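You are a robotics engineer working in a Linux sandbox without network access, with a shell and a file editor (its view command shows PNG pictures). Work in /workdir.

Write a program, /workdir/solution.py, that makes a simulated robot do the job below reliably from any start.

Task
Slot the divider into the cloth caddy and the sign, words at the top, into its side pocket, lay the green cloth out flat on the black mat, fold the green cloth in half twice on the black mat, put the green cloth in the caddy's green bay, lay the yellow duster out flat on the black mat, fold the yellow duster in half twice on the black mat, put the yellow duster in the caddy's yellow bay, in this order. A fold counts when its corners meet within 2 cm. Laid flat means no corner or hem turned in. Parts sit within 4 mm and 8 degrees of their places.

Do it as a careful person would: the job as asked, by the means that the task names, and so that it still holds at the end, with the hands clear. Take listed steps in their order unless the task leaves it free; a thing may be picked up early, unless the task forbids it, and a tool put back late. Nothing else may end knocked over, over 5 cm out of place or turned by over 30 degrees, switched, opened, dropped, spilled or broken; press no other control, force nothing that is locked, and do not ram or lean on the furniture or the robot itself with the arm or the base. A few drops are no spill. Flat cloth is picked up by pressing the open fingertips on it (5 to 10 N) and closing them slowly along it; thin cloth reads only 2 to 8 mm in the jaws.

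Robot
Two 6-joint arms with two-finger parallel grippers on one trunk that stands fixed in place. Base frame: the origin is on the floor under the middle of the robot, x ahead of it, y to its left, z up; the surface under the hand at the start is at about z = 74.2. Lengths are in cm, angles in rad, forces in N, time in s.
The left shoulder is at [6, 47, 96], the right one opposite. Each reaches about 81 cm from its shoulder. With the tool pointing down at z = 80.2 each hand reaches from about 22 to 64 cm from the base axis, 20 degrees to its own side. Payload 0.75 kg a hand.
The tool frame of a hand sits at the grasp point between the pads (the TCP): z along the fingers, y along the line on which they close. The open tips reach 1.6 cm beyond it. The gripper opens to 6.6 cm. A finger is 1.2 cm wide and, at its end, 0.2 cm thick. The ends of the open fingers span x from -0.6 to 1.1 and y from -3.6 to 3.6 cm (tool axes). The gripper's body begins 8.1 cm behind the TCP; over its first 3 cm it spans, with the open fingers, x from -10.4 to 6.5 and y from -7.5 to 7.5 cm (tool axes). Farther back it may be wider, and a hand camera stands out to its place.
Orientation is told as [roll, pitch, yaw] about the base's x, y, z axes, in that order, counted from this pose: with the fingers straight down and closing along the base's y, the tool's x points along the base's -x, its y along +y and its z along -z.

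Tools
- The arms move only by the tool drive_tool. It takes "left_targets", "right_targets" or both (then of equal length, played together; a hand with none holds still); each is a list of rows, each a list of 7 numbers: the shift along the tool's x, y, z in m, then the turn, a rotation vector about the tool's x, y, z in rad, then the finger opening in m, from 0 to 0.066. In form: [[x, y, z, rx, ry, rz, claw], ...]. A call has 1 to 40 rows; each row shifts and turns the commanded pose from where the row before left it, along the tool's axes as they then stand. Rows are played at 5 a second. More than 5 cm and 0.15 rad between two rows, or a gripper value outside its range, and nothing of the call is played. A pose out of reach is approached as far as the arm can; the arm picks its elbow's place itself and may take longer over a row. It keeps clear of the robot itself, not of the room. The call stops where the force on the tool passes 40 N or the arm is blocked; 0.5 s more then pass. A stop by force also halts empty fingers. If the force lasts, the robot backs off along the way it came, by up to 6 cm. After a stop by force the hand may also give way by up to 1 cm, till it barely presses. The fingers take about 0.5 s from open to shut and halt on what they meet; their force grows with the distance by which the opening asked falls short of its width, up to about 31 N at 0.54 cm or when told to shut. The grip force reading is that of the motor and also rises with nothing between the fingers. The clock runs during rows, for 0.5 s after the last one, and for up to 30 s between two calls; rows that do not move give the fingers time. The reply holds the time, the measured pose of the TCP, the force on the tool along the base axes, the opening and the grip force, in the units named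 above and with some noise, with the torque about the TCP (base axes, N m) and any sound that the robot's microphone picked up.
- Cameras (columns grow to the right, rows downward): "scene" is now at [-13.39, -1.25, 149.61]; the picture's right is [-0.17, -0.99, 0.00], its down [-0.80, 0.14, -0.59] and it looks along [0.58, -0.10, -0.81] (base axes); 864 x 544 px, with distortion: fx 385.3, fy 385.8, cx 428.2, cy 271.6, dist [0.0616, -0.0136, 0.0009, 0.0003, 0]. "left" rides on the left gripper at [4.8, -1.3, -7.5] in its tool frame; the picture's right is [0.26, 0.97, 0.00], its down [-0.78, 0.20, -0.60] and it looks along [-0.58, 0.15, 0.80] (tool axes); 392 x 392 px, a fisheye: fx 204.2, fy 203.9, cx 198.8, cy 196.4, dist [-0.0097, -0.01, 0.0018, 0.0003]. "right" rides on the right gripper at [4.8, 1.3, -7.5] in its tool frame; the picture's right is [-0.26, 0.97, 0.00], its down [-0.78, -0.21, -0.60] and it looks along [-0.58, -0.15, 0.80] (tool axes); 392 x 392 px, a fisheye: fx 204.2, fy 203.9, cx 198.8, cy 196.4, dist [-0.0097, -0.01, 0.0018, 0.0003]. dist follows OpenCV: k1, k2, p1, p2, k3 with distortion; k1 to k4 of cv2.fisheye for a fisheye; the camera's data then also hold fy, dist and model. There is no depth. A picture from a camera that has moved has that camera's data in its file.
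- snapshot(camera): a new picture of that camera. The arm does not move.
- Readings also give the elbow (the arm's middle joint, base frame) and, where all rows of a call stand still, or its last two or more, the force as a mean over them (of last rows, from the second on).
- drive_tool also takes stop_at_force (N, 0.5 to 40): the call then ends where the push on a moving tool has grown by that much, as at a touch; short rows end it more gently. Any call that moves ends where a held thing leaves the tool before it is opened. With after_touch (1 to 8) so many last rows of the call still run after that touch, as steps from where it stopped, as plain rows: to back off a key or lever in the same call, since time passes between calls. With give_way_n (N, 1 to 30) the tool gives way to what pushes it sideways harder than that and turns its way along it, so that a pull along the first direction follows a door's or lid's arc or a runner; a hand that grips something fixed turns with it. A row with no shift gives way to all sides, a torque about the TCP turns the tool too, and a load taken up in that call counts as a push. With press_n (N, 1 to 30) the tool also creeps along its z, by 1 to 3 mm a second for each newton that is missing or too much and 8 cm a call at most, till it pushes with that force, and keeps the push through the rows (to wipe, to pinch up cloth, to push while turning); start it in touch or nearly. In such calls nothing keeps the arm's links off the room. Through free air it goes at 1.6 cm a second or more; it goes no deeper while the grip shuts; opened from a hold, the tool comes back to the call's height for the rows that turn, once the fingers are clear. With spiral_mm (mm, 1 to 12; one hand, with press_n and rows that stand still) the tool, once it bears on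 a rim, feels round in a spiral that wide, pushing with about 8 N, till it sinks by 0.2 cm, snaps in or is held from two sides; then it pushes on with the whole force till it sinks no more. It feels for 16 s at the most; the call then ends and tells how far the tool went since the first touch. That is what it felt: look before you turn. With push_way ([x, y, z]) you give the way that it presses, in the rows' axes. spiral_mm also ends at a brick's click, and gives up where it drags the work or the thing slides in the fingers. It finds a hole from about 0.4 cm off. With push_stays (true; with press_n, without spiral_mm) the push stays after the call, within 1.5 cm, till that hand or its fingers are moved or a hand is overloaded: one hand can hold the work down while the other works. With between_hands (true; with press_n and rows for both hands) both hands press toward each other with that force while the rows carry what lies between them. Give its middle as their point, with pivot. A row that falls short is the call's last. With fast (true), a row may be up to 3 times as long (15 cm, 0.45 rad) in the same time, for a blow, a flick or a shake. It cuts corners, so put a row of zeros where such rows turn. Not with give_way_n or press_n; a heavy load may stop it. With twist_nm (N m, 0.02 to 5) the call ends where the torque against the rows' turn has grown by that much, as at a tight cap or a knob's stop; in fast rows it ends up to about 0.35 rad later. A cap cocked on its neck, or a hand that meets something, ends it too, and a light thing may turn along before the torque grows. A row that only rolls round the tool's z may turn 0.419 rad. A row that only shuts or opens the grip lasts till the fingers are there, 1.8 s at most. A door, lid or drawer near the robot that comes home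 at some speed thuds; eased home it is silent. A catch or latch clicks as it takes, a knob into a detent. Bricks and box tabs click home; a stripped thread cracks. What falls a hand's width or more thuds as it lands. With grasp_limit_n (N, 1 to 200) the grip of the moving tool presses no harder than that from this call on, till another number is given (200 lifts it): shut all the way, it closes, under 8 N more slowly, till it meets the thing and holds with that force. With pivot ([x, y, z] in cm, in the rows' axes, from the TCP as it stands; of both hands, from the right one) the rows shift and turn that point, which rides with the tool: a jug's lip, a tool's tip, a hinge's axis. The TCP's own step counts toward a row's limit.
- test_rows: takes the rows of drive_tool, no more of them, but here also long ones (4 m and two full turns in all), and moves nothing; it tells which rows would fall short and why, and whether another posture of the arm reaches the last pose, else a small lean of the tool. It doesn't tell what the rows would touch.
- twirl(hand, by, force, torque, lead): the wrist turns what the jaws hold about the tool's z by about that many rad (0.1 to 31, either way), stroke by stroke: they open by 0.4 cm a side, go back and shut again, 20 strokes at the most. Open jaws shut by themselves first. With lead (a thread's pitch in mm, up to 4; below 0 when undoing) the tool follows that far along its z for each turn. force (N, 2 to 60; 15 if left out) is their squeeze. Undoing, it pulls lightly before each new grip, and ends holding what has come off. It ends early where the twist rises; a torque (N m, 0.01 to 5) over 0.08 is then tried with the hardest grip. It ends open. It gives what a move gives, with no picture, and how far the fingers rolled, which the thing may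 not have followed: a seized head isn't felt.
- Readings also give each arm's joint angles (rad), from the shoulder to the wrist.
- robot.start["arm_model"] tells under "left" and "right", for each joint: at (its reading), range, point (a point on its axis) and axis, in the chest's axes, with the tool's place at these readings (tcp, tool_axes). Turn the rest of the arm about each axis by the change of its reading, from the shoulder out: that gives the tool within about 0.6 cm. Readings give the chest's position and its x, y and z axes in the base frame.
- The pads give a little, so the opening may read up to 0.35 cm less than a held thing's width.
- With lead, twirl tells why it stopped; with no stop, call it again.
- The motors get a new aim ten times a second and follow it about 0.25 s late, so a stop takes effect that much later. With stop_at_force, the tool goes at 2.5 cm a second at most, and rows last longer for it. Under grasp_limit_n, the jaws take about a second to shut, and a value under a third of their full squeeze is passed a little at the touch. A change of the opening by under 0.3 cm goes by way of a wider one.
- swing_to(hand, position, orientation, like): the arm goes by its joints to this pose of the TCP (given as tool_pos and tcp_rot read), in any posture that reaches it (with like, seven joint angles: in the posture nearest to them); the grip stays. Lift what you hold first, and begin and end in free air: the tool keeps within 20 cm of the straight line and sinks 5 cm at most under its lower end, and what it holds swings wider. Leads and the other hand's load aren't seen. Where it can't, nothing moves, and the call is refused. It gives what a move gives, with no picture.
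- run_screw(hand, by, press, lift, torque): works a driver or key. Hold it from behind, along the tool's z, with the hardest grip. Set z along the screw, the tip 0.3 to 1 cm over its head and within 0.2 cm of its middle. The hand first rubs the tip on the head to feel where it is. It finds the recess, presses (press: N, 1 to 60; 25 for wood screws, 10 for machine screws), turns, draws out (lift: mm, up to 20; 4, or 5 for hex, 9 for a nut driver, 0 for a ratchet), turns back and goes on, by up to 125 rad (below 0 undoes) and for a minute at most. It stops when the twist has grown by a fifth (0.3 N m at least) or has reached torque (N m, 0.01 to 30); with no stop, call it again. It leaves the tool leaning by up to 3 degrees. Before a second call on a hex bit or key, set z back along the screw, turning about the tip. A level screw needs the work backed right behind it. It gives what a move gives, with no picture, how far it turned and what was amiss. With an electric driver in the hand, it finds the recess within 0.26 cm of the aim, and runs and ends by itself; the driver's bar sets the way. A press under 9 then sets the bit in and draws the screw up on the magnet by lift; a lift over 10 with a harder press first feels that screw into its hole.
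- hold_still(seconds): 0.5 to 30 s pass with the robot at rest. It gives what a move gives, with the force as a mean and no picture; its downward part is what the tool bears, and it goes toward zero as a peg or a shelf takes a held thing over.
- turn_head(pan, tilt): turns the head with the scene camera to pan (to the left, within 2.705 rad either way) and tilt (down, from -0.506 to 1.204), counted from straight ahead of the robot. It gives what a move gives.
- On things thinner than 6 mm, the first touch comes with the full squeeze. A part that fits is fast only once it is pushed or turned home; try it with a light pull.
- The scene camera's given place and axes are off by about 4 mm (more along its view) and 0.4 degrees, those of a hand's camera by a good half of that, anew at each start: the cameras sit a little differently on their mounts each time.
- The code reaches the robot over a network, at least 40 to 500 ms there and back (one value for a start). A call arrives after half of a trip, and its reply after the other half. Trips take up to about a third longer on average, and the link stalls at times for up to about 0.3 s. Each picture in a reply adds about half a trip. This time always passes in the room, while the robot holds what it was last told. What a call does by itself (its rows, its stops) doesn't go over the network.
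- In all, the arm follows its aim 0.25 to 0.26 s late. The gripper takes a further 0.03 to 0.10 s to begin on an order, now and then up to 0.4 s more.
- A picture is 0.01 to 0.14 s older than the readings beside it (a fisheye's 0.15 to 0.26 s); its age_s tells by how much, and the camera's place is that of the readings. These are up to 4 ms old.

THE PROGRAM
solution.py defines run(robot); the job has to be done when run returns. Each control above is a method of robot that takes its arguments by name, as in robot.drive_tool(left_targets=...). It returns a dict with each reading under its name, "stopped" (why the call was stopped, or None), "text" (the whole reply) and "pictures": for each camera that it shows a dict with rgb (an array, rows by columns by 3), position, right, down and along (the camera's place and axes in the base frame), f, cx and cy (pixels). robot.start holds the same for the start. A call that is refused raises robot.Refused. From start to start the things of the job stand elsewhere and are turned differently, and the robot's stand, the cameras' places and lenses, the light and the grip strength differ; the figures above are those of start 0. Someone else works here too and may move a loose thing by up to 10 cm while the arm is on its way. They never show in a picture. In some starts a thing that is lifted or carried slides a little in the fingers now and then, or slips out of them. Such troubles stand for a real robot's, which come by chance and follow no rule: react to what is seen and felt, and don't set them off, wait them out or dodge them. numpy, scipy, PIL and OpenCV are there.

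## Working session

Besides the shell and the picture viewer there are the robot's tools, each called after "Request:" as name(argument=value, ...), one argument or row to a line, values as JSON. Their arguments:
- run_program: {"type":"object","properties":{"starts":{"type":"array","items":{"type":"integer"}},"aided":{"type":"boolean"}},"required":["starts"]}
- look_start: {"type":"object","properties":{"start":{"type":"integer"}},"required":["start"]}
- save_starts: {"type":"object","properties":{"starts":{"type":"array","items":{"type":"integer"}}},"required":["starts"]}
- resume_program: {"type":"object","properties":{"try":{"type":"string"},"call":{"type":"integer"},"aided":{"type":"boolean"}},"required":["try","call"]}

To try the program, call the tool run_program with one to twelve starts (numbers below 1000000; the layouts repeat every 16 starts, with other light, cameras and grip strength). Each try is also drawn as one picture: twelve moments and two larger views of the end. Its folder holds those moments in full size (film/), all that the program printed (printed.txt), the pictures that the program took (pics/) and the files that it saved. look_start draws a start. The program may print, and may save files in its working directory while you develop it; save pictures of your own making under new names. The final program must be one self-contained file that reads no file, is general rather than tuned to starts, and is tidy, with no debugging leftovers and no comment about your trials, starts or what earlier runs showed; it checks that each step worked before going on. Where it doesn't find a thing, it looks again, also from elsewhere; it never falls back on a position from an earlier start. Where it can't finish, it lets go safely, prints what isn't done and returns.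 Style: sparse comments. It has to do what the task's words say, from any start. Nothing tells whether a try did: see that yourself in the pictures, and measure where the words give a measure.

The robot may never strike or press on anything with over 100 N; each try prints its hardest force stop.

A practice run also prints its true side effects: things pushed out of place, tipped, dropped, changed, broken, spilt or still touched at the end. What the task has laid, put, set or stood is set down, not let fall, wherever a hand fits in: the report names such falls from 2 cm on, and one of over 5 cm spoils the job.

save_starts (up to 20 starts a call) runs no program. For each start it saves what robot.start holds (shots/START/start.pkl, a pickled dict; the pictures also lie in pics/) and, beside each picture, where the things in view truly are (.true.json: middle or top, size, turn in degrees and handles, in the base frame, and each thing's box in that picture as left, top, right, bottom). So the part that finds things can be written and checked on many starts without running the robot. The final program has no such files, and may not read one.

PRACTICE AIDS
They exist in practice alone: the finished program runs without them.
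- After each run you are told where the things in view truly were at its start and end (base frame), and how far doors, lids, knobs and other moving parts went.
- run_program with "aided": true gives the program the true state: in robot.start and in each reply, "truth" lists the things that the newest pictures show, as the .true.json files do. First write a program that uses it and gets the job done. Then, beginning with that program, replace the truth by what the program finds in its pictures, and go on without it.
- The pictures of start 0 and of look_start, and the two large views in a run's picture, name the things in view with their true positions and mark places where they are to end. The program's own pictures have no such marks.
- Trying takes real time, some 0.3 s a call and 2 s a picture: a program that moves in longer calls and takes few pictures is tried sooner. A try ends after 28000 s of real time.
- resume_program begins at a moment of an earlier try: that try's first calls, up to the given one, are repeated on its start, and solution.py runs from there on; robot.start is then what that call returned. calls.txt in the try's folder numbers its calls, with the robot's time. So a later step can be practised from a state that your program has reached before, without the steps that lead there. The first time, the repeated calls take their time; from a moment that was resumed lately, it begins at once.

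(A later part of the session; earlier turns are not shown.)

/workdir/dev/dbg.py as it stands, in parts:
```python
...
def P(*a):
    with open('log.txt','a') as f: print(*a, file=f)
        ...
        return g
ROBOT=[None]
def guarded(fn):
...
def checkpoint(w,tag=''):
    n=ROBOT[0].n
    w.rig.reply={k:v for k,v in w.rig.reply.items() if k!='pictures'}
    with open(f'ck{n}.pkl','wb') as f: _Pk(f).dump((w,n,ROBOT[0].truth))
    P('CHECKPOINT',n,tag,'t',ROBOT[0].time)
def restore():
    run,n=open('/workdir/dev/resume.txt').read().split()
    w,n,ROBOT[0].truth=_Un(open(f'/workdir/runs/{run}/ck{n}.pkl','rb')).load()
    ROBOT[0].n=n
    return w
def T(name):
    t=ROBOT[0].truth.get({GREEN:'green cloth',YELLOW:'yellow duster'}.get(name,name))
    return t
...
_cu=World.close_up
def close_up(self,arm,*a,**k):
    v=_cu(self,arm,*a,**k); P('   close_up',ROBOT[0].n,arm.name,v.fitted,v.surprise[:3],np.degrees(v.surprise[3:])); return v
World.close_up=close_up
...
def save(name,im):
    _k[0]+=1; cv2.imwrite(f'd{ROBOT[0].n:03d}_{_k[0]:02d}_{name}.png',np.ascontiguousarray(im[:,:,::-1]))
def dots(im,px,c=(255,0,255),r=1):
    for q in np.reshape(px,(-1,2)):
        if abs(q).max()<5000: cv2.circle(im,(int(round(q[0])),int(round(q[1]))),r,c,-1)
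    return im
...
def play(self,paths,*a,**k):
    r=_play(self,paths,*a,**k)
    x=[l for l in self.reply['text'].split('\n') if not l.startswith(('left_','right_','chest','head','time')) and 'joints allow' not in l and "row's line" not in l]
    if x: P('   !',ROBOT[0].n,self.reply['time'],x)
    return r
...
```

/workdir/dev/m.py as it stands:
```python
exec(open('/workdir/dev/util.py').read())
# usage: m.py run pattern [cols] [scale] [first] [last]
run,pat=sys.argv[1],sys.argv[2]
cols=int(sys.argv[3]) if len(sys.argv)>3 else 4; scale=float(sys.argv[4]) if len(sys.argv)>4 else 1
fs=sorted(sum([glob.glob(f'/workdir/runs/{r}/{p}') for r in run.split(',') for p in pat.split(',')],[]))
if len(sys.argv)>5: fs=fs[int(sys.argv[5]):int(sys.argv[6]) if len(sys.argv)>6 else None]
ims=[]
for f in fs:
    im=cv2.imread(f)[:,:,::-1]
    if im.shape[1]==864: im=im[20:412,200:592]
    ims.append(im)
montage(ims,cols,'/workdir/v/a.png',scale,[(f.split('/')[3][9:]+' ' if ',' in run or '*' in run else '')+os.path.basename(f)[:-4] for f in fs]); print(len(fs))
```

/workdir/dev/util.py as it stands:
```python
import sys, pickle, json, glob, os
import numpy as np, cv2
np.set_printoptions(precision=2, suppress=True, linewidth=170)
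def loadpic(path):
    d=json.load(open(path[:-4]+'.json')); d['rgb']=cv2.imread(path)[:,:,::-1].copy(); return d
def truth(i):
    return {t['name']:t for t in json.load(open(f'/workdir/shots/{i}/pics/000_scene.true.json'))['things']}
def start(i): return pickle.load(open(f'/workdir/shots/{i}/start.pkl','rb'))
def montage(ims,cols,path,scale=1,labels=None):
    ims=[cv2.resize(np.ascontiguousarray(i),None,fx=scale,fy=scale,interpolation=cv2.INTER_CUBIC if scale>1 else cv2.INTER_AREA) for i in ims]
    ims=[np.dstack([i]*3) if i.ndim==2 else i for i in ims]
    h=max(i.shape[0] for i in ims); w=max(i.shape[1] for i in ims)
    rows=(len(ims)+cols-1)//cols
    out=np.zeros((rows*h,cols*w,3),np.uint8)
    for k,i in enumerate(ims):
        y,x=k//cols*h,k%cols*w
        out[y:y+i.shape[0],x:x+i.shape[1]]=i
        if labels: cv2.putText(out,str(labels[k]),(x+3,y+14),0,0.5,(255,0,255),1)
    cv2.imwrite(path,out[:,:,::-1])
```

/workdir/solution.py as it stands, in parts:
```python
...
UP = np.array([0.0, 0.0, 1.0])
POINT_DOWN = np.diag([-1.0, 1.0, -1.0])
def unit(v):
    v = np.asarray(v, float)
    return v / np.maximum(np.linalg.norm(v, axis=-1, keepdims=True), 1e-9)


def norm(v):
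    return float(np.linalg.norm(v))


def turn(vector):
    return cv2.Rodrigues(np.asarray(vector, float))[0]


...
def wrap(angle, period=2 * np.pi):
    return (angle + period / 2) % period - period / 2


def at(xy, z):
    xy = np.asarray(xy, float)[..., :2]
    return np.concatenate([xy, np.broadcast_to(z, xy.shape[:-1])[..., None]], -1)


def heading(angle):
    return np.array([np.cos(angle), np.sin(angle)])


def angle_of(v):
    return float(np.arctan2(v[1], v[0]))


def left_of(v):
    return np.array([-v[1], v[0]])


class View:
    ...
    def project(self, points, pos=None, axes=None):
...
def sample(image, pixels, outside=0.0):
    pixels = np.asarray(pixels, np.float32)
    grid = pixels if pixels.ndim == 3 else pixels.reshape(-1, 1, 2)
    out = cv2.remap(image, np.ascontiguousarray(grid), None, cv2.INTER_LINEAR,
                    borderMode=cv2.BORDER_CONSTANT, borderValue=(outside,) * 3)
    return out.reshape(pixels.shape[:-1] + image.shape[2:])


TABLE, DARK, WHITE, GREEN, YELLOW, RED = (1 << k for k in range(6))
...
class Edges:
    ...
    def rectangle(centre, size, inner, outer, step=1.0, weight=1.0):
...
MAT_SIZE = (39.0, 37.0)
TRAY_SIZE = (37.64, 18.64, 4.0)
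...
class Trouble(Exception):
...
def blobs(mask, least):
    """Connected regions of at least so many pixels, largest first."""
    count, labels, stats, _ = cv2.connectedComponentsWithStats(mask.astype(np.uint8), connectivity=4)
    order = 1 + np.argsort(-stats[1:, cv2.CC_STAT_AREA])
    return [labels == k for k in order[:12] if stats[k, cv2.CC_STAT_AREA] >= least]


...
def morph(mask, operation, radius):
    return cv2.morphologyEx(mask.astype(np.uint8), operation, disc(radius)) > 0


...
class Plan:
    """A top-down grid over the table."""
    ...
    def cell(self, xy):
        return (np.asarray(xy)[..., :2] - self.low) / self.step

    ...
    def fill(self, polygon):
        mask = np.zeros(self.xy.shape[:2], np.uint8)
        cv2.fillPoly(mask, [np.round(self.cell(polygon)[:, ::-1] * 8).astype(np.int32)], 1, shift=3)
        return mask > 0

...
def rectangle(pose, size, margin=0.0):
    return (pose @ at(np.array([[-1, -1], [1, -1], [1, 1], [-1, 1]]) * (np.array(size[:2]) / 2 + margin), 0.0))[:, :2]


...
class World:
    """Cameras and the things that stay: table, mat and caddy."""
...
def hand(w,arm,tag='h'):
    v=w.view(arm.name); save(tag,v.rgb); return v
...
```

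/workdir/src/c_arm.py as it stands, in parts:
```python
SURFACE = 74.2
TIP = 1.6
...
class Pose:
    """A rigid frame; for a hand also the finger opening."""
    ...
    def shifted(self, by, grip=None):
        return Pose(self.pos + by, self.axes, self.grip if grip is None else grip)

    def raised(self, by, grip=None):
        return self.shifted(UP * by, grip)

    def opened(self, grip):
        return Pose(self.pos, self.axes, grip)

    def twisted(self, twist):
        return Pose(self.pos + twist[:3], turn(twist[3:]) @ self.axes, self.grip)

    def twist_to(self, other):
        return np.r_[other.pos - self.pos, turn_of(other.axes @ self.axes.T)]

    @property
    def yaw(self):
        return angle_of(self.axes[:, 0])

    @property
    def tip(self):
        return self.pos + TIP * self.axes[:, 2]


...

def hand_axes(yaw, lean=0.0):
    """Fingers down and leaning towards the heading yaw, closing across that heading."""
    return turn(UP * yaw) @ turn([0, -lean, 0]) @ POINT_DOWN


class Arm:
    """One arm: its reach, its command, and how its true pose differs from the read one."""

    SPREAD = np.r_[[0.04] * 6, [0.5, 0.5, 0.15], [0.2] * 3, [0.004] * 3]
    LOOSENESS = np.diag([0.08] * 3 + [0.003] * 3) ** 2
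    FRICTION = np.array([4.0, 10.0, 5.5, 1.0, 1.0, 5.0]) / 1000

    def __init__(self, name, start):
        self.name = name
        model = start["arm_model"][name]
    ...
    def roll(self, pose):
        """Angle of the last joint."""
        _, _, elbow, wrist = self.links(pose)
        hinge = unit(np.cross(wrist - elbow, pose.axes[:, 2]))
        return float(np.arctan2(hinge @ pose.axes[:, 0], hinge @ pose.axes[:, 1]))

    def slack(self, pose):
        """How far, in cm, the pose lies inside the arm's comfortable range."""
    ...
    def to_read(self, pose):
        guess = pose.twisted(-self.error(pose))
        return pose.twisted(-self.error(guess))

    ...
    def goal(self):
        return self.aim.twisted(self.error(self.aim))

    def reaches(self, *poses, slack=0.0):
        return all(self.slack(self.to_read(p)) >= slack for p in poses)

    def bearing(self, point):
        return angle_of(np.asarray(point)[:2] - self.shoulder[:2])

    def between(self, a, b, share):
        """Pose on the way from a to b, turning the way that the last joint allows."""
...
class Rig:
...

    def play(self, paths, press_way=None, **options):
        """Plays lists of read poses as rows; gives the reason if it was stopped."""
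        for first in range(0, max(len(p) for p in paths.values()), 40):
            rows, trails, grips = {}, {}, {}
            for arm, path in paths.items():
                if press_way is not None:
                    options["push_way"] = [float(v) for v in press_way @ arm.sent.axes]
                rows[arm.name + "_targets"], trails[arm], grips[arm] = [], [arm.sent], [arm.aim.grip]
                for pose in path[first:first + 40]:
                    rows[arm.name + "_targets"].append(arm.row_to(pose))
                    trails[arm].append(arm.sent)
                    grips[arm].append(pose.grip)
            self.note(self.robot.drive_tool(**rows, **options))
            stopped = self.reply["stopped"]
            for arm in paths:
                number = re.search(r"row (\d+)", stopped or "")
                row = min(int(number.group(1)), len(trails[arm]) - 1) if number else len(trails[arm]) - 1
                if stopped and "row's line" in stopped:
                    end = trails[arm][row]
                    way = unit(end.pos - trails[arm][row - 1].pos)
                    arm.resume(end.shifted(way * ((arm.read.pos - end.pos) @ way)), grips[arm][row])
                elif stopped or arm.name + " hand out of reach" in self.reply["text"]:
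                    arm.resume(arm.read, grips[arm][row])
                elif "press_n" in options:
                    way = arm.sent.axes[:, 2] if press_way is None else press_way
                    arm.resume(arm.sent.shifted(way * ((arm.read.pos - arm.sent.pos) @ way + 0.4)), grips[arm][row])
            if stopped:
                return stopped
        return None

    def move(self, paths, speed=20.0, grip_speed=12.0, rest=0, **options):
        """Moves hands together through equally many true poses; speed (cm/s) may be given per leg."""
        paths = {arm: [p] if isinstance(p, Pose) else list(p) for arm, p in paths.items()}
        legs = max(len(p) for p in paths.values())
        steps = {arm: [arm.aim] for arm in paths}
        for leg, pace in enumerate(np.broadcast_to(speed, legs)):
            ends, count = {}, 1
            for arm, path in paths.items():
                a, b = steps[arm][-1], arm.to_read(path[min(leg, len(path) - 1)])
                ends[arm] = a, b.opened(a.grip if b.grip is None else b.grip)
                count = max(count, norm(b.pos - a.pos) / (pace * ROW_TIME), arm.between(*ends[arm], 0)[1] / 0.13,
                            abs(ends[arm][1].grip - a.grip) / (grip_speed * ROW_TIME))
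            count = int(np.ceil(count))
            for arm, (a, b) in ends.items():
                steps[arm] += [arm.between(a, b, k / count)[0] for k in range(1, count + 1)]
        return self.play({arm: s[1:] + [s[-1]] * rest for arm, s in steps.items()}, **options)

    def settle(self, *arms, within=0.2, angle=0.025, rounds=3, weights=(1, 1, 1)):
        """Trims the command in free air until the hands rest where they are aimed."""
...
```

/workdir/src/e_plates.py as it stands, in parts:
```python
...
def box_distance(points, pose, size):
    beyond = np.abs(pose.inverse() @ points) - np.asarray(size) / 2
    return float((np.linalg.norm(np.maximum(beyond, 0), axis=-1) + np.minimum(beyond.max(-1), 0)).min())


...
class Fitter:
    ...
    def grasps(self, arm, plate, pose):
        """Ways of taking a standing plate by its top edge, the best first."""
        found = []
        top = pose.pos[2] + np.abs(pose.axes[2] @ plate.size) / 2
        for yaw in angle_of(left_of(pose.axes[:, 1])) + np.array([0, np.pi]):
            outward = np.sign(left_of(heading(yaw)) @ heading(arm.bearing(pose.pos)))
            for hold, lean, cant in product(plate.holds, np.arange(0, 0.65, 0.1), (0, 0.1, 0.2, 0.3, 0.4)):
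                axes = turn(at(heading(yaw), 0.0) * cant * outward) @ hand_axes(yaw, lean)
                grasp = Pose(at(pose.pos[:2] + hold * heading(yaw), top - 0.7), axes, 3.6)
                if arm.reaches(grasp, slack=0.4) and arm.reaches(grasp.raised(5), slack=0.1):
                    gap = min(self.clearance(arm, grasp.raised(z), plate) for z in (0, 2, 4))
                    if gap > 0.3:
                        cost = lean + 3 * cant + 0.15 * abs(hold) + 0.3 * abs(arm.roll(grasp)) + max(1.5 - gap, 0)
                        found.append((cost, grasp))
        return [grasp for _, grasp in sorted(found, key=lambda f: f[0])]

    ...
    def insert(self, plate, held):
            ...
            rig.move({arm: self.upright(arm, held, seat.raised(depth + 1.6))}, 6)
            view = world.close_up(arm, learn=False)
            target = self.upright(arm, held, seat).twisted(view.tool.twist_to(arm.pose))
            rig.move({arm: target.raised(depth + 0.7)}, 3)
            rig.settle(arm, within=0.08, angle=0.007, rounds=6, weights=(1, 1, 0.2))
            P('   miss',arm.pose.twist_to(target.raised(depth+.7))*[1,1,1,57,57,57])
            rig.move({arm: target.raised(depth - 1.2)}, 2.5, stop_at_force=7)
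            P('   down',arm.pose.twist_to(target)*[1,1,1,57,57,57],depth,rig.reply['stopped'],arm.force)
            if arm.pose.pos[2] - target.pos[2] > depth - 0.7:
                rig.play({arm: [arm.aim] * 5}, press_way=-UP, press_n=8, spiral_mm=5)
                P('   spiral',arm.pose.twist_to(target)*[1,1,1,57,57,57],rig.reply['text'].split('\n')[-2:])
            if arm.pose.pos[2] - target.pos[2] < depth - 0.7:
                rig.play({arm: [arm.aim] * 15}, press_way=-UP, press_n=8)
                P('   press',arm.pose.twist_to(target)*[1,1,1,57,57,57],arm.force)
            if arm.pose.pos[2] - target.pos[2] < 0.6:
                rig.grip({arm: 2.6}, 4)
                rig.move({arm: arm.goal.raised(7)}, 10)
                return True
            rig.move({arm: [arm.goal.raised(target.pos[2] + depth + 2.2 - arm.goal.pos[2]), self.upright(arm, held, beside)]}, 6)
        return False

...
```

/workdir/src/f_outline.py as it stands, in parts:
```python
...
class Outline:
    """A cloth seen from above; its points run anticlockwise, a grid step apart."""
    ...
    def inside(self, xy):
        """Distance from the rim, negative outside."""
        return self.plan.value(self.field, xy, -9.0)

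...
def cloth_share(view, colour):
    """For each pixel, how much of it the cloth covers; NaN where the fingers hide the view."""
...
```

View /workdir/v/a.png

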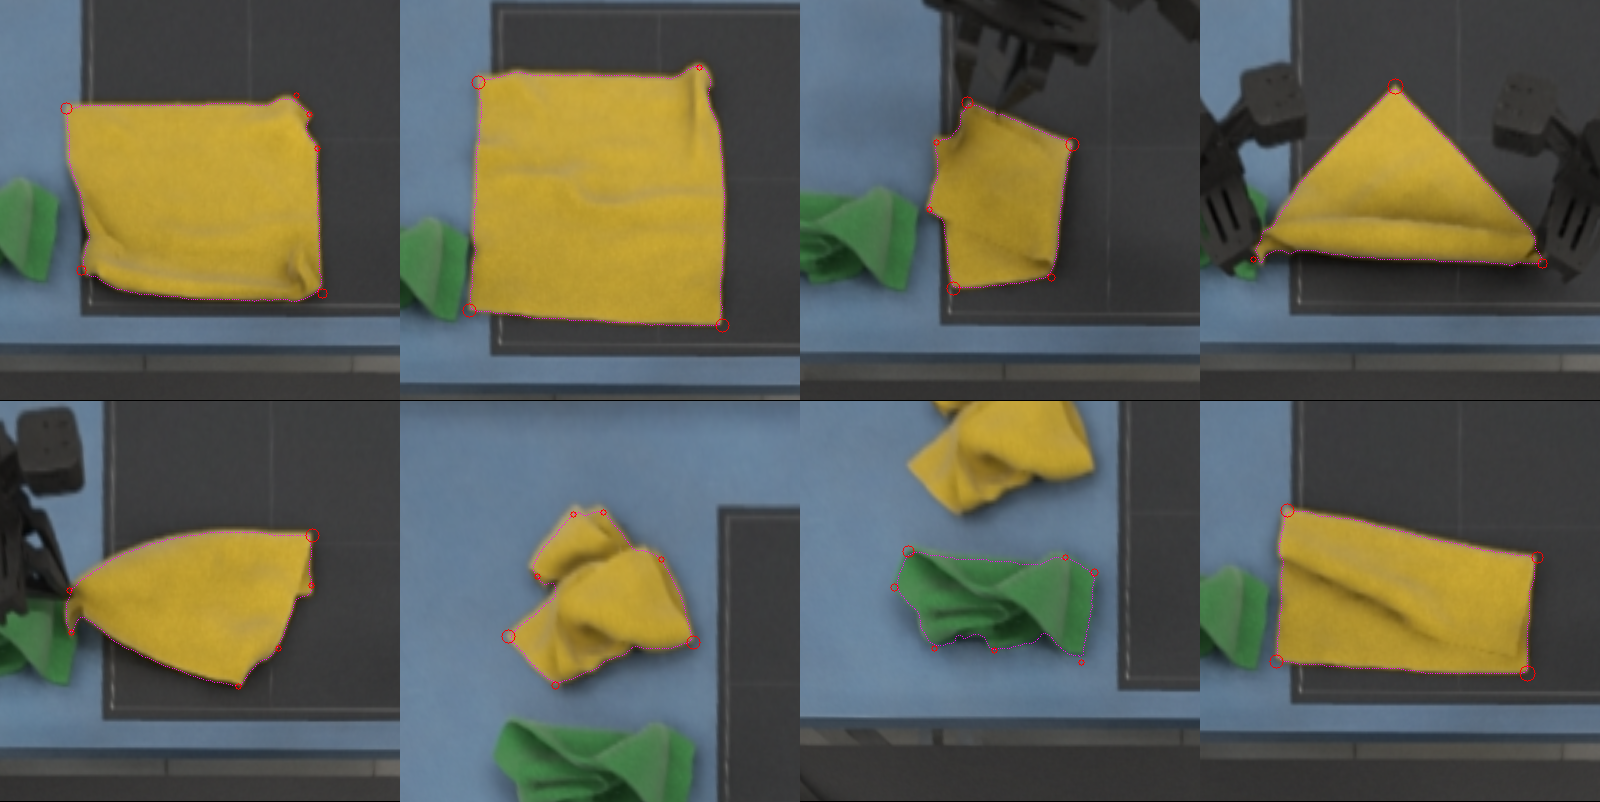

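```bash
cd /workdir; python - <<'E'
s=open('src/c_arm.py').read()
s=s.replace('''        return all(self.slack(self.to_read(p)) >= slack for p in poses)
''','''        error = self.error(poses[0]) if self.slack(poses[0]) > -6 else np.zeros(6)
        return all(self.slack(p.twisted(-error)) >= slack for p in poses)
''')
s=s.replace('''class Arm:
''','''def tips_at(tip, axes, grip=None):
    return Pose(tip - TIP * axes[:, 2], axes, grip)


class Arm:
''',1)
s=s.replace('''    def bearing(self, point):''','''    def reaching(self, tip, yaw, lean=0.0, cant=0.0, grip=None, slack=0.5):
        """Pose with the fingertips at tip, leaning and canted as little more than asked as the reach allows."""
        low = tip[2] < SURFACE + 5
        options = [(abs(l - lean) + 1.6 * abs(c - cant) + (l - lean) ** 2, l, c)
                   for l in lean + np.arange(-0.5, 1.3, 0.05) for c in cant + np.arange(-0.7, 0.75, 0.1)
                   if np.hypot(l, c) < (0.7 if low else 1.35)]
        error, best = self.error(tips_at(tip, hand_axes(yaw, lean, cant))), (-np.inf, None)
        for _, l, c in sorted(options):
            pose = tips_at(tip, hand_axes(yaw, l, c), grip)
            room = self.slack(pose.twisted(-error))
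            if room >= slack:
                return pose
            best = max(best, (room, pose), key=lambda b: b[0])
        return best[1]

    def bearing(self, point):''')
s=s.replace('''def hand_axes(yaw, lean=0.0):
    """Fingers down and leaning towards the heading yaw, closing across that heading."""
    return turn(UP * yaw) @ turn([0, -lean, 0]) @ POINT_DOWN
''','''def hand_axes(yaw, lean=0.0, cant=0.0):
    """Fingers down and closing across the heading yaw; they lean towards that heading and cant to its left."""
    return turn(UP * yaw) @ turn([cant, 0, 0]) @ turn([0, -lean, 0]) @ POINT_DOWN
''')
s=s.replace('''    @property
    def tip(self):''','''    @property
    def facing(self):
        """Heading of a hand."""
        return angle_of(-left_of(self.axes[:, 1]))

    @property
    def tip(self):''')
open('src/c_arm.py','w').write(s)
s=open('src/e_plates.py').read()
s=s.replace("axes = turn(at(heading(yaw), 0.0) * cant * outward) @ hand_axes(yaw, lean)","axes = hand_axes(yaw, lean, cant * outward)")
s=s.replace('''            if arm.pose.pos[2] - target.pos[2] > depth - 0.7:
                rig.play({arm: [arm.aim] * 5}, press_way=-UP, press_n=8, spiral_mm=5)''','''            if arm.pose.pos[2] - target.pos[2] > depth - 0.7:
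                rig.play({arm: [arm.aim] * 4}, press_way=-UP, press_n=5)
            if arm.pose.pos[2] - target.pos[2] > depth - 0.7:
                rig.play({arm: [arm.aim] * 5}, press_way=-UP, press_n=8, spiral_mm=5)''')
s=s.replace('''            if arm.pose.pos[2] - target.pos[2] < depth - 0.7:
                rig.play({arm: [arm.aim] * 15}, press_way=-UP, press_n=8)''','''            if 0.15 < arm.pose.pos[2] - target.pos[2] < depth - 0.7:
                rig.play({arm: [arm.aim] * 12}, press_way=-UP, press_n=7)''')
open('src/e_plates.py','w').write(s)
E
cat > src/g_hands.py <<'E'


BITE = 2.7
PINCH_OPENING = 4.5
HOVER = 5.0


class Pinch:
    """One fingertip on the cloth and the other beside its edge, at the point rim of that edge."""

    def __init__(self, arm, rim, inward, along, pose, cost):
        self.arm, self.rim, self.inward, self.along, self.pose, self.cost = arm, rim, inward, along, pose, cost
        self.body = pose @ arm.body(pose.grip)

    def shift(self, by):
        self.rim, self.pose = self.rim + by, self.pose.shifted(at(by, 0.0))


def gap(a, b):
    return float(np.sqrt(((a[:, None] - b[None]) ** 2).sum(-1).min()))


class Hands:
    """Seeing, pinching and letting go of cloth."""

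    def __init__(self, world):
        self.world, self.rig = world, world.rig
        self.held = {}

    def seen(self, view, colour, plan, z=SURFACE + 0.15):
        return sample(cloth_share(view, colour), view.project(at(plan.xy, z)), np.nan)

    def outline(self, colour, z=SURFACE + 0.15):
        """The cloth outside the caddy, or None."""
        world, plan = self.world, self.world.plan
        view = world.overview()
        mask = (self.seen(view, colour, plan, z) > 0.45) & ~plan.fill(rectangle(world.caddy, TRAY_SIZE))
        for blob in blobs(morph(mask, cv2.MORPH_CLOSE, 1), 900):
            if world.table[blob].mean() > 0.5:
                return Outline(plan, ndi.binary_fill_holes(blob))
        return None

    def room(self, points):
        """Clearance of a hand from the caddy, from what stands in it and from the wall."""
        world = self.world
        tray = box_distance(points, world.caddy @ Pose([0, 0, 1.8]), TRAY_SIZE)
        fitted = box_distance(points, world.caddy @ Pose([0, -1, 3.6]), (5.5, 20.5, 7.6))
        return min(tray, fitted, world.mat.pos[0] + 30 - points[:, 0].max())

    def pinches(self, arm, outline, point, along, inward, offsets=(1.5, 2.2, 3.0, 4.0, 5.0), skews=(0, 0.2, -0.2, 0.4, -0.4),
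                bite=BITE, opening=PINCH_OPENING):
        """Ways of pinching the edge that leaves point in the direction along, the best first."""
        found = []
        for skew in skews:
            across = heading(angle_of(inward) + skew)
            for offset in offsets:
                rim = outline.rim(point + offset * along, across)
                if rim is not None and outline.inside(rim + bite * across) > 1.0:
                    break
            else:
                continue
            tip = at(rim + (bite - opening / 2) * across, SURFACE)
            for flip in (0, np.pi):
                yaw, count = angle_of(along) + skew + flip, 0
                for lean in (0.1, 0.0, 0.2, -0.1, 0.3, -0.2, 0.4, -0.3, 0.5, -0.4, 0.6, -0.5):
                    pose = tips_at(tip, hand_axes(yaw, lean), opening)
                    if count < 4 and arm.reaches(pose.raised(-0.7), pose, slack=0.4) and arm.reaches(pose.raised(HOVER + 1)):
                        cost = abs(lean - 0.05) + 2 * abs(skew) + 0.3 * abs(offset - offsets[0]) + 0.1 * flip + 0.1 * abs(arm.roll(pose))
                        pinch = Pinch(arm, rim, across, heading(yaw - flip), pose, cost)
                        if self.room(pinch.body) > 0.8:
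                            found.append(pinch)
                            count += 1
        other = self.rig.other(arm)
        if other in self.held:
            body = other.goal @ other.body(0.0)
            found = [p for p in found if gap(p.body, body) > 3.5]
        return sorted(found, key=lambda p: p.cost)

    def at_corner(self, arm, outline, corner, ahead, **options):
        along = corner.ahead if ahead else corner.behind
        return self.pinches(arm, outline, corner.xy, along, left_of(along) * (1 if ahead else -1), **options)

    @staticmethod
    def together(first, second):
        pairs = sorted(product(first[:12], second[:12]), key=lambda p: p[0].cost + p[1].cost)
        return next((list(p) for p in pairs if gap(p[0].body, p[1].body) > 3.0), None)

    def hover(self, poses, height=SURFACE + 12):
        """Brings hands to poses by a way above the things on the table."""
        paths = {}
        for arm, pose in poses.items():
            here = arm.goal
            far = norm((here.pos - pose.pos)[:2]) > 3 or abs(wrap(here.facing - pose.facing)) > 0.5
            ends = [p.raised(far * max(height - p.tip[2], 0)) for p in (here.opened(arm.aim.grip), pose)]
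            paths[arm] = [p if arm.reaches(p) else arm.reaching(p.tip, p.facing, grip=p.grip) for p in ends] + [pose]
        self.rig.move(paths, 24, rest=1)

    def aim(self, pinch, outline, colour):
        """Corrects a pinch by the hand's picture; False if the cloth is not there any more."""
        arm = pinch.arm
        view = self.world.close_up(arm, learn=False)
        patch = Plan(pinch.rim - 5.5, pinch.rim + 5.5, 0.25)
        share = self.seen(view, colour, patch)
        known = np.isfinite(share) & (np.linalg.norm(patch.xy - pinch.rim, axis=-1) < 5.5)
        if known.sum() < 200:
            return True
        shifts = np.array(list(product(np.arange(-2.4, 2.5, 0.15), repeat=2)))
        expected = np.clip(0.5 + 3 * outline.inside(patch.xy[known] - shifts[:, None]), 0, 1)
        misfit = np.abs(expected - share[known]).mean(1) + 0.008 * (shifts ** 2).sum(1)
        shift = shifts[misfit.argmin()]
        P('   aim',arm.name,shift,round(misfit.min(),3),known.sum()); DBG_aim(view,pinch,outline,shift)
        pinch.shift(shift)
        pinch.pose = pinch.pose.twisted(view.tool.twist_to(arm.pose) * [1, 1, 0, 0, 0, 0])
        return misfit.min() < 0.2 and norm(shift) < 2.3

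    def take(self, pinches, outline, colour):
        """Makes the pinches; True if all of them hold."""
        rig, arms = self.rig, [p.arm for p in pinches]
        self.hover({p.arm: p.pose.raised(HOVER) for p in pinches})
        if not all([self.aim(p, outline, colour) for p in pinches]):
            return False
        rig.move({p.arm: p.pose.raised(1.3) for p in pinches}, 10, rest=1)
        rig.settle(*arms, within=0.2, rounds=2, weights=(1, 1, 0.4))
        rig.move({p.arm: p.pose.raised(-0.4) for p in pinches}, 4)
        self.close(arms)
        for p in pinches:
            P('   pinched',p.arm.name,p.arm.width,p.arm.pose.tip-p.pose.tip,p.arm.force,ROBOT[0].time)
            self.held[p.arm] = p
        rig.move({arm: arm.pose.raised(2.5, 0.0) for arm in arms}, 8)
        return self.still_held()

    def close(self, arms, force=6):
        way = unit(sum(-UP @ arm.sent.axes for arm in arms))
        rows = {}
        for arm in arms:
            grips = np.r_[[arm.aim.grip] * 2, np.linspace(arm.aim.grip, 0, 10)[1:], 0, 0]
            rows[arm] = [arm.aim.shifted(arm.aim.axes[:, 0] * 0.012 * (k % 2), g) for k, g in enumerate(grips)]
        self.rig.play(rows, press_way=way, press_n=force)

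    def still_held(self):
        lost = [arm for arm in self.held if arm.width < 0.06]
        for arm in lost:
            del self.held[arm]
        return not lost

    def let_go(self, *arms):
        """Lowers the fingertips to the surface, opens them and lifts them away."""
        rig = self.rig
        if arms:
            rig.move({arm: arm.goal.raised(SURFACE + 0.5 - arm.goal.tip[2]) for arm in arms}, 8)
            rig.move({arm: [arm.goal.raised(0.1, 4.5), arm.goal.raised(6, 4.5)] for arm in arms}, 10, grip_speed=5)
        for arm in arms:
            self.held.pop(arm, None)

    def stand_by(self):
        """Takes the free hands out of the head's view of the mat."""
        poses = {}
        for arm in self.rig.arms:
            pose = tips_at(np.array([self.world.mat.pos[0] - 11, arm.side * 36, SURFACE + 19]), hand_axes(-arm.side * 1.0), PINCH_OPENING)
            if arm not in self.held and norm(arm.goal.pos - pose.pos) > 3:
                poses[arm] = pose
        if poses:
            self.hover(poses)
E
python - <<'E'
s=open('/workdir/src/c_arm.py').read()
s=s.replace('''options["push_way"] = [float(v) for v in press_way @ arm.sent.axes]''','''options["push_way"] = [float(v) for v in press_way]''')
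s=s.replace('''                if press_way is not None:
                    options["push_way"] = [float(v) for v in press_way]
''','')
s=s.replace('''    def play(self, paths, press_way=None, **options):''','''    def play(self, paths, **options):''')
s=s.replace('''way = arm.sent.axes[:, 2] if press_way is None else press_way''','''way = arm.sent.axes @ options["push_way"]''')
s=s.replace('''    def move(self, paths''','''    def press(self, paths, force, **options):
        """Plays the paths while the hands press down."""
        way = unit(sum(-UP @ arm.sent.axes for arm in paths))
        return self.play(paths, press_n=force, push_way=[float(v) for v in way], **options)

    def move(self, paths''')
open('/workdir/src/c_arm.py','w').write(s)
import re
s=open('/workdir/src/e_plates.py').read()
s=re.sub(r'rig\.play\((\{arm: \[arm.aim\] \* \d+\}), press_way=-UP, press_n=(\d+)',r'rig.press(\1, \2',s)
open('/workdir/src/e_plates.py','w').write(s)
s=open('/workdir/src/g_hands.py').read()
s=s.replace('''        way = unit(sum(-UP @ arm.sent.axes for arm in arms))
''','').replace("self.rig.play(rows, press_way=way, press_n=force)","self.rig.press(rows, force)")
open('/workdir/src/g_hands.py','w').write(s)
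E
cat > src/h_spread.py <<'E'


class Spreader:
    """Opens a cloth out: what trails when it is drawn over the mat is always one of its corners or hems."""

    def __init__(self, hands, colour, side):
        self.hands, self.world, self.rig = hands, hands.world, hands.rig
        self.colour, self.side = colour, side
        mat = self.world.mat.pos
        self.near = mat[0] - MAT_SIZE[0] / 2 + 1.5
        spare = (MAT_SIZE[1] - side) / 2 - 1.5
        self.middle = mat[1] + np.clip(-mat[1], -spare, spare)

    def look(self):
        self.hands.stand_by()
        outline = self.hands.outline(self.colour)
        DBG_look(self,outline)
        return outline

    def square(self, outline):
        """The four corners, anticlockwise from the near right one, if the cloth lies flat."""
        corners = sorted(outline.corners, key=lambda c: -c.quality)[:4]
        if len(corners) < 4 or corners[3].quality < 0.2 or outline.area < 0.93 * self.side ** 2:
            return None
        corners.sort(key=lambda c: angle_of(c.xy - outline.centre))
        for a, b in zip(corners, corners[1:] + corners[:1]):
            if abs(norm(a.xy - b.xy) - self.side + 0.3) > 1.3 or self.bulge(outline, a, b) > 1.3:
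                return None
        return corners

    @staticmethod
    def bulge(outline, a, b):
        return np.abs((outline.between(a, b) - a.xy) @ left_of(unit(b.xy - a.xy))).max()

    def hems(self, outline):
        """Pairs of corners that seem to be the ends of one hem, the likeliest first."""
        found = []
        for a, b in product(outline.corners, repeat=2):
            length = norm(a.xy - b.xy) / self.side
            if 0.72 < length < 1.07 and len(outline.between(a, b)) * outline.plan.step < 1.25 * length * self.side:
                trailing = left_of(unit(b.xy - a.xy))[0]
                score = a.quality + b.quality + 0.3 * trailing - 3 * max(0.97 - length, 0) - 0.15 * self.bulge(outline, a, b)
                if trailing > -0.5 or not self.hands.held:
                    found.append((score, a, b))
        return sorted(found, key=lambda f: -f[0])

    def hem_pinches(self, outline, a, b):
        hands, rig = self.hands, self.rig
        held, hands.held = hands.held, {}
        left, right = (a, b) if a.xy[1] > b.xy[1] else (b, a)
        pair = hands.together(hands.at_corner(rig.left, outline, left, left is a), hands.at_corner(rig.right, outline, right, right is a))
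        hands.held = held
        return pair

    def tip_pinch(self, arm, outline, depth, partner=None):
        """A pinch at the corner that lies farthest by the measure depth."""
        farthest = max(depth(c.xy) for c in outline.corners)
        found = []
        for corner in outline.corners:
            cost = 0.4 * (farthest - depth(corner.xy)) - corner.quality + self.rng.uniform(0, 0.3)
            for ahead in (True, False) if cost < 2 else ():
                for pinch in self.hands.at_corner(arm, outline, corner, ahead)[:1]:
                    towards = 0 if partner is None else pinch.along @ unit(partner - pinch.rim)
                    found.append((cost + 0.5 * pinch.cost - 0.5 * towards, pinch))
        return min(found, key=lambda f: f[0])[1] if found else None

    rng = np.random.default_rng(0)

    def trail(self, arm):
        """One hand lets the cloth hang free and draws it out along the table."""
        here, x = arm.goal, self.near + 5.5
        first = max(self.world.mat.pos[1] - 12, -12)
        top = self.side * 1.41
        tips = [at(here.tip + 0.15 * (np.array([x, first, 0]) - here.tip), SURFACE + 16),
                at(here.tip + 0.5 * (np.array([x, first, 0]) - here.tip), SURFACE + top - 5)]
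        tips += [np.array([x, first + y, SURFACE + z]) for y, z in ((0, top), (14, top - 14), (28, 12), (38, 4), (44, 2))]
        path = [arm.reaching(tips[0], here.facing)] + [arm.reaching(tip, min(arm.bearing(tip), -0.9), 0.15) for tip in tips[1:]]
        self.rig.move({arm: path[:3]}, 20, rest=4)
        DBG_hang(self)
        self.rig.move({arm: path[3:]}, 20)
        return self.hands.still_held()

    def pair(self, middle, span, angle=np.pi / 2, facings=(-np.pi / 2, np.pi / 2), leans=(0.15, 0.15)):
        reach = at(heading(angle), 0.0) * span / 2
        extra = max(24 - span, 0) * 0.045
        return [arm.reaching(middle + arm.side * reach, facing, lean + extra, grip=0.0)
                for arm, facing, lean in zip(self.rig.arms, facings, leans)]

    def go(self, pairs, speed, **options):
        return self.rig.move(dict(zip(self.rig.arms, zip(*pairs))), speed, **options)

    def span(self):
        return norm(self.rig.left.pose.tip - self.rig.right.pose.tip)

    def spread(self):
        """Both hands let the cloth hang free, pull it taut and draw it onto the mat."""
        rig, hands = self.rig, self.hands
        a, b = rig.left.goal.tip, rig.right.goal.tip
        span, angle = norm(a - b) - 0.3, angle_of(a - b)
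        hang = np.array([self.near - 2.5, self.middle, SURFACE + self.side + 3])
        facings = np.array([arm.goal.facing for arm in rig.arms])
        # each hand turns its edge of the cloth towards the other hand
        turns = np.array([wrap(-arm.side * np.pi / 2 - angle_of(hands.held[arm].along)) for arm in rig.arms])
        for k, arm in enumerate(rig.arms):
            end = wrap(facings[k] + turns[k] - arm.bearing(hang))
            turns[k] = end - wrap(facings[k] - arm.bearing(arm.goal.pos)) + arm.bearing(hang) - arm.bearing(arm.goal.pos)
        ends = facings + turns
        leans = [0.15 * np.cos(e + arm.side * np.pi / 2) for arm, e in zip(rig.arms, ends)]
        start = (a + b) / 2
        pairs = [self.pair(at(start + (hang - start) * share, start[2] + (hang[2] - start[2]) * rise), span,
                           angle + (np.pi / 2 - angle) * share, facings + turns * share, leans)
                 for share, rise in ((0.08, 0.25), (0.3, 0.55), (0.55, 0.8), (0.8, 0.95), (1, 1))]
        self.go(pairs, 20)
        while hands.still_held() and span < 1.41 * self.side - 2:
            span += 2.0
            self.go([self.pair(hang, span, facings=ends, leans=leans)], 8, rest=1)
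            P('   span',span,self.span(),rig.left.force,rig.right.force)
            if span - self.span() > 0.8:
                break
        DBG_hang(self)
        if len(hands.held) < 2:
            return None
        span = self.span() - 0.7
        drop = np.interp(span, [self.side - 2, 1.41 * self.side - 5], [self.side - BITE, 0.71 * self.side])
        end = self.near + self.side - BITE
        way = [(hang[0], drop + 2), (hang[0] + 0.33 * drop, 0.65 * drop), (hang[0] + 0.68 * drop, 0.32 * drop), (end - 4, 3.5), (end, 1.2)]
        pairs = [self.pair(np.array([x, self.middle, SURFACE + z]), span, facings=ends, leans=leans) for x, z in way]
        self.go(pairs[:1], 12, rest=2)
        self.go(pairs[1:], (24, 24, 20, 10))
        return span if hands.still_held() else None

    def lay_flat(self):
        hands, rig = self.hands, self.rig
        for _ in range(14):
            outline = self.look()
            held = list(hands.held)
            if not held and self.square(outline):
                return outline
            pinches = None
            if outline.area > 0.5 * self.side ** 2 and len(held) != 1:
                for score, a, b in self.hems(outline)[:2]:
                    P('   hem',round(score,2),a.xy,b.xy)
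                    pinches = pinches or (self.hem_pinches(outline, a, b) if score > 0.3 else None)
            if pinches:
                hands.let_go(*held)
                if hands.take(pinches, outline, self.colour):
                    self.spread()
                hands.let_go(*hands.held)
                continue
            if len(held) == 2:
                hands.let_go(held[0])
                keeper, depth = held[1], lambda xy: -xy[0]
            elif held:
                keeper, depth = held[0], lambda xy: norm(xy - held[0].goal.tip[:2])
            if held:
                pinch = self.tip_pinch(rig.other(keeper), outline, depth, keeper.goal.tip[:2])
                if pinch is None:
                    hands.let_go(keeper)
                elif hands.take([pinch], outline, self.colour) and self.spread() is None:
                    hands.let_go(*hands.held)
            else:
                pinch = self.tip_pinch(rig.left, outline, lambda xy: 0.0)
                if pinch and hands.take([pinch], outline, self.colour):
                    self.trail(rig.left)
        raise Trouble("not flat")
E
cat >> dev/dbg.py <<'E'
WALL=time.time()
_ov=World.overview
def overview(self):
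    self.last=_ov(self); return self.last
World.overview=overview
def my_corners(w,c):
    t=T(c); m=T('black mat')
    if t is None or m is None: return None
    return np.array(t['own_corners'])+at(w.mat.pos[:2]-np.array(m['top'])[:2],0.0)
def DBG_look(sp,o,tag='look'):
    w=sp.world; v=w.last; t=T(sp.colour)
    P('LOOK',ROBOT[0].n,'t',ROBOT[0].time,'wall',round(time.time()-WALL),'held',[a.name for a in sp.hands.held],'area',o and round(o.area/sp.side**2,2),t and (t['lies_open'],t['own_corners']))
    if o is None: return
    P('    ',[(tuple(np.round(q.xy,1).tolist()),round(np.degrees(q.angle)),round(q.quality,2)) for q in o.corners])
    sub=Plan(o.centre-23,o.centre+23,46/320); im=sample(v.rgb,v.project(at(sub.xy,SURFACE))).copy()
    for q in o.corners: cv2.circle(im,tuple(int(x) for x in sub.cell(q.xy)[::-1]),int(3+6*q.quality),(255,0,0),1)
    c=my_corners(w,sp.colour)
    if c is not None: dots(im,sub.cell(c)[:,::-1],r=2)
    save(tag,im[::-1,::-1])
    w.last=None; checkpoint(sp)
def DBG_hang(sp):
    if os.path.exists('/workdir/dev/hang'):
        v=sp.world.overview(); save('hang',v.rgb[40:400,250:610][::1,::1])
def DBG_aim(view,pinch,o,shift):
    im=view.rgb.copy(); dots(im,view.project(at(o.points[::2]+shift,SURFACE+.15)),r=0)
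    p=pinch.pose.shifted(at(shift,0.)); dots(im,view.project(p@np.array([[0,s*p.grip/2,TIP] for s in (-1,1)])),(255,0,0),3)
    save('aim',im[:320,36:356])
E
python - <<'E'
s=open('/workdir/dev/dbg.py').read()
s=s.replace("    P('CHECKPOINT',n,tag,'t',ROBOT[0].time)\n","    if tag: P('CHECKPOINT',n,tag,'t',ROBOT[0].time)\n")
s=s.replace("v=_cu(self,arm,*a,**k); P('   close_up'","v=_cu(self,arm,*a,**k); VERBOSE and P('   close_up'").replace("ROBOT=[None]","ROBOT=[None]; VERBOSE=False")
open('/workdir/dev/dbg.py','w').write(s)
E
cat > b.sh <<'E'
#!/bin/bash
cd /workdir; cat src/[a-y]_*.py dev/dbg.py dev/$1.py > solution.py; python -m py_compile solution.py
E
touch dev/hang; echo "009_start0 77" > dev/resume.txt; cat > dev/p_x.py <<'E'
@guarded
def run(robot):
    w=restore(); h=Hands(w); sp=Spreader(h,GREEN,28.0); sp.lay_flat()
E
./b.sh p_x
```

```text
(no output)
```

Request:
resume_program(
  try="009_start0",
  call=77,
  aided=true,
)

```text
start 0: the program ran to its end; ended at 211 s after 65 calls; force stops 0; side effects: wipes green is still touched; picture: runs/017_start0/film.png
truly, at the start (base frame, cm): red divider middle [49.1, -4.4, 76.7], turned -99.0 degrees; white sign middle [39.9, -11.1, 77.7], turned -113.0 degrees; green cloth middle [36.3, 24.5, 76.8], its own corners [[39.5, 33.0, 74.5], [32.6, 26.1, 74.3], [31.8, 15.7, 74.4], [36.8, 34.6, 78.0]], 19% lying open; black mat top [47.7, -6.5, 74.2], turned -90.0 degrees; caddy's green bay top [38.4, -36.0, 74.4], turned -90.0 degrees; yellow duster middle [56.7, 24.0, 75.5], its own corners [[58.2, 31.0, 74.1], [60.7, 19.9, 74.1], [59.5, 19.0, 77.2], [52.8, 35.1, 74.2]], 31% lying open; caddy's yellow bay top [57.6, -36.0, 74.4], turned -90.0 degrees; cloth caddy middle [48.0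, -37.0, 76.0], turned -90.0 degrees
truly, at the end (base frame, cm): red divider middle [48.1, -35.9, 76.9], turned -90.0 degrees; white sign middle [48.1, -46.4, 77.9], turned -180.0 degrees; green cloth middle [35.7, 22.4, 75.8], its own corners [[33.1, 37.0, 74.3], [35.1, 14.5, 74.3], [44.4, 9.6, 74.5], [34.3, 34.7, 75.2]], 36% lying open; black mat top [47.7, -6.5, 74.2], turned -90.0 degrees; caddy's green bay top [38.4, -36.0, 74.4], turned -90.0 degrees; yellow duster middle [56.7, 24.0, 75.5], its own corners [[58.2, 31.0, 74.1], [60.7, 19.9, 74.1], [59.5, 19.0, 77.2], [52.8, 35.1, 74.2]], 31% lying open; caddy's yellow bay top [57.6, -36.0, 74.4], turned -90.0 degrees; cloth caddy middle [48.0, -37.0, 76.0], turned -90.0 degrees
CRASH
```

```bash
cd /workdir; cat runs/017_start0/log.txt | cut -c1-260; python dev/m.py 017_start0 'd*.png' 6 0.9
```

```text
LOOK 79 t 105.7 wall 2 held [] area 0.25 (0.19, [[39.5, 33.0, 74.5], [32.6, 26.1, 74.3], [31.8, 15.7, 74.4], [36.8, 34.6, 78.0]])
     [((41.4, 14.8), 112, 0.27), ((43.1, 18.9), 143, 0.0), ((43.7, 35.5), 101, 0.56), ((39.6, 36.9), 118, 0.16), ((33.0, 32.9), 97, 0.28), ((32.9, 25.0), 145, 0.0), ((32.3, 16.1), 66, 0.11)]
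   aim left [-2.4  -1.95] 0.098 1328
LOOK 83 t 112.2 wall 8 held [] area 0.25 (0.19, [[39.5, 33.0, 74.5], [32.6, 26.1, 74.3], [31.8, 15.7, 74.4], [36.8, 34.6, 78.0]])
     [((31.5, 16.2), 65, 0.12), ((41.4, 14.9), 115, 0.21), ((43.2, 19.1), 148, 0.0), ((43.6, 35.5), 101, 0.6), ((39.6, 36.8), 119, 0.16), ((33.3, 31.7), 107, 0.05), ((32.8, 25.8), 147, 0.0)]
   aim left [-2.4  -1.95] 0.11 1320
LOOK 87 t 118.7 wall 14 held [] area 0.25 (0.19, [[39.5, 33.0, 74.5], [32.6, 26.1, 74.3], [31.8, 15.7, 74.4], [36.8, 34.6, 78.0]])
     [((31.5, 16.2), 66, 0.12), ((41.5, 14.8), 112, 0.29), ((43.2, 19.1), 149, 0.0), ((43.7, 35.3), 102, 0.56), ((39.8, 36.9), 116, 0.2), ((32.9, 32.8), 97, 0.36), ((32.9, 25.2), 142, 0.0)]
   aim left [-2.4 -1.8] 0.105 1329
LOOK 91 t 125.1 wall 20 held [] area 0.25 (0.19, [[39.5, 33.0, 74.5], [32.6, 26.1, 74.3], [31.8, 15.7, 74.4], [36.8, 34.6, 78.0]])
     [((31.5, 16.2), 67, 0.15), ((41.5, 14.8), 111, 0.28), ((43.1, 18.3), 142, 0.0), ((43.7, 35.4), 102, 0.53), ((39.6, 36.9), 118, 0.16), ((33.0, 32.7), 100, 0.1), ((32.8, 25.8), 147, 0.0)]
   aim left [-2.4 -2.1] 0.101 1339
LOOK 95 t 131.6 wall 25 held [] area 0.25 (0.19, [[39.5, 33.0, 74.5], [32.6, 26.1, 74.3], [31.8, 15.7, 74.4], [36.8, 34.6, 78.0]])
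     [((31.5, 16.2), 66, 0.12), ((41.3, 14.9), 116, 0.2), ((43.1, 18.3), 139, 0.0), ((43.7, 35.5), 100, 0.61), ((39.6, 36.8), 119, 0.16), ((32.9, 32.8), 97, 0.36), ((32.8, 25.9), 152, 0.0)]
   aim left [-2.4  -1.95] 0.101 1349
LOOK 99 t 138.1 wall 31 held [] area 0.25 (0.19, [[39.5, 33.0, 74.5], [32.6, 26.1, 74.3], [31.8, 15.7, 74.4], [36.8, 34.6, 78.0]])
     [((31.5, 16.2), 66, 0.12), ((41.4, 14.9), 115, 0.21), ((43.2, 19.1), 145, 0.0), ((43.7, 35.4), 101, 0.55), ((39.6, 36.8), 119, 0.15), ((33.0, 32.6), 99, 0.12), ((32.9, 25.2), 143, 0.0)]
   aim left [-2.1 -2.1] 0.096 1338
LOOK 103 t 144.6 wall 38 held [] area 0.25 (0.19, [[39.5, 33.0, 74.5], [32.6, 26.1, 74.3], [31.8, 15.7, 74.4], [36.8, 34.6, 78.0]])
     [((41.4, 14.8), 113, 0.26), ((43.2, 19.0), 147, 0.0), ((43.7, 35.4), 102, 0.6), ((39.7, 36.9), 117, 0.2), ((33.0, 32.6), 101, 0.1), ((32.8, 25.9), 149, 0.0), ((31.4, 16.3), 65, 0.14)]
   aim left [-2.4 -1.8] 0.099 1321
LOOK 107 t 151.0 wall 44 held [] area 0.25 (0.19, [[39.5, 33.0, 74.5], [32.6, 26.1, 74.3], [31.8, 15.7, 74.4], [36.8, 34.6, 78.0]])
     [((31.5, 16.2), 65, 0.11), ((41.5, 14.8), 112, 0.29), ((43.2, 19.1), 149, 0.0), ((43.7, 35.5), 100, 0.61), ((39.6, 36.8), 119, 0.16), ((33.3, 31.8), 104, 0.08), ((32.8, 25.8), 144, 0.0)]
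   aim left [-2.4  -2.25] 0.099 1354
LOOK 111 t 157.5 wall 50 held [] area 0.25 (0.19, [[39.5, 33.0, 74.5], [32.6, 26.1, 74.3], [31.8, 15.7, 74.4], [36.8, 34.6, 78.0]])
     [((31.5, 16.3), 66, 0.14), ((41.5, 14.9), 112, 0.28), ((43.2, 19.1), 147, 0.0), ((43.6, 35.4), 102, 0.62), ((39.8, 36.9), 116, 0.2), ((33.1, 32.5), 104, 0.08), ((32.8, 25.8), 146, 0.0)]
   aim left [-2.4 -1.8] 0.101 1354
LOOK 115 t 163.9 wall 56 held [] area 0.25 (0.19, [[39.5, 33.0, 74.5], [32.6, 26.1, 74.3], [31.8, 15.7, 74.4], [36.8, 34.6, 78.0]])
     [((31.6, 16.2), 67, 0.17), ((41.3, 14.9), 116, 0.2), ((43.1, 18.2), 139, 0.0), ((43.7, 35.4), 100, 0.61), ((39.6, 36.8), 119, 0.16), ((33.0, 32.9), 97, 0.3), ((32.8, 25.8), 147, 0.0)]
   aim left [-2.4  -1.95] 0.116 1346
LOOK 119 t 170.4 wall 61 held [] area 0.25 (0.19, [[39.5, 33.0, 74.5], [32.6, 26.1, 74.3], [31.8, 15.7, 74.4], [36.8, 34.6, 78.0]])
     [((31.5, 16.2), 67, 0.18), ((41.4, 14.8), 113, 0.26), ((43.2, 19.0), 146, 0.0), ((43.7, 35.4), 101, 0.6), ((39.6, 36.8), 118, 0.17), ((32.9, 33.1), 92, 0.4), ((32.9, 25.1), 143, 0.0)]
   aim left [-2.4 -1.8] 0.105 1344
LOOK 123 t 176.9 wall 67 held [] area 0.25 (0.19, [[39.5, 33.0, 74.5], [32.6, 26.1, 74.3], [31.8, 15.7, 74.4], [36.8, 34.6, 78.0]])
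     [((31.5, 16.2), 66, 0.12), ((41.4, 14.8), 113, 0.27), ((43.1, 18.2), 141, 0.0), ((43.6, 35.4), 102, 0.62), ((39.7, 36.9), 113, 0.22), ((33.0, 32.9), 97, 0.35), ((32.8, 25.8), 145, 0.0)]
   aim left [-2.4 -1.8] 0.105 1346
LOOK 127 t 183.3 wall 72 held [] area 0.25 (0.19, [[39.5, 33.0, 74.5], [32.6, 26.1, 74.3], [31.8, 15.7, 74.4], [36.8, 34.6, 78.0]])
     [((31.4, 16.2), 65, 0.11), ((41.5, 14.8), 111, 0.3), ((43.2, 19.1), 149, 0.0), ((43.7, 35.4), 101, 0.62), ((39.8, 36.9), 116, 0.2), ((33.3, 31.8), 106, 0.06), ((32.8, 25.8), 148, 0.0)]
   aim left [-2.4 -1.8] 0.099 1345
LOOK 131 t 189.7 wall 78 held [] area 0.25 (0.19, [[39.5, 33.0, 74.5], [32.6, 26.1, 74.3], [31.8, 15.7, 74.4], [36.8, 34.6, 78.0]])
     [((31.6, 16.2), 67, 0.16), ((41.4, 14.9), 115, 0.21), ((43.2, 19.1), 147, 0.0), ((43.7, 35.5), 100, 0.61), ((39.6, 36.8), 119, 0.16), ((32.9, 32.8), 96, 0.37), ((32.8, 25.3), 141, 0.0)]
   aim left [-0.15 -0.6 ] 0.046 1360
   pinched left 0.84 [-0.08 -0.11  0.95] [2.8 0.1 8.3] 201.1
Traceback (most recent call last):
  File "solution.py", line 1474, in run
    try: fn(ROBOT[0])
         ~~^^^^^^^^^^
  File "solution.py", line 1555, in run
    w=restore(); h=Hands(w); sp=Spreader(h,GREEN,28.0); sp.lay_flat()
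                                                        ~~~~~~~~~~~^^
  File "solution.py", line 1451, in lay_flat
    raise Trouble("not flat")
<run_path>.Trouble: not flat

29
```

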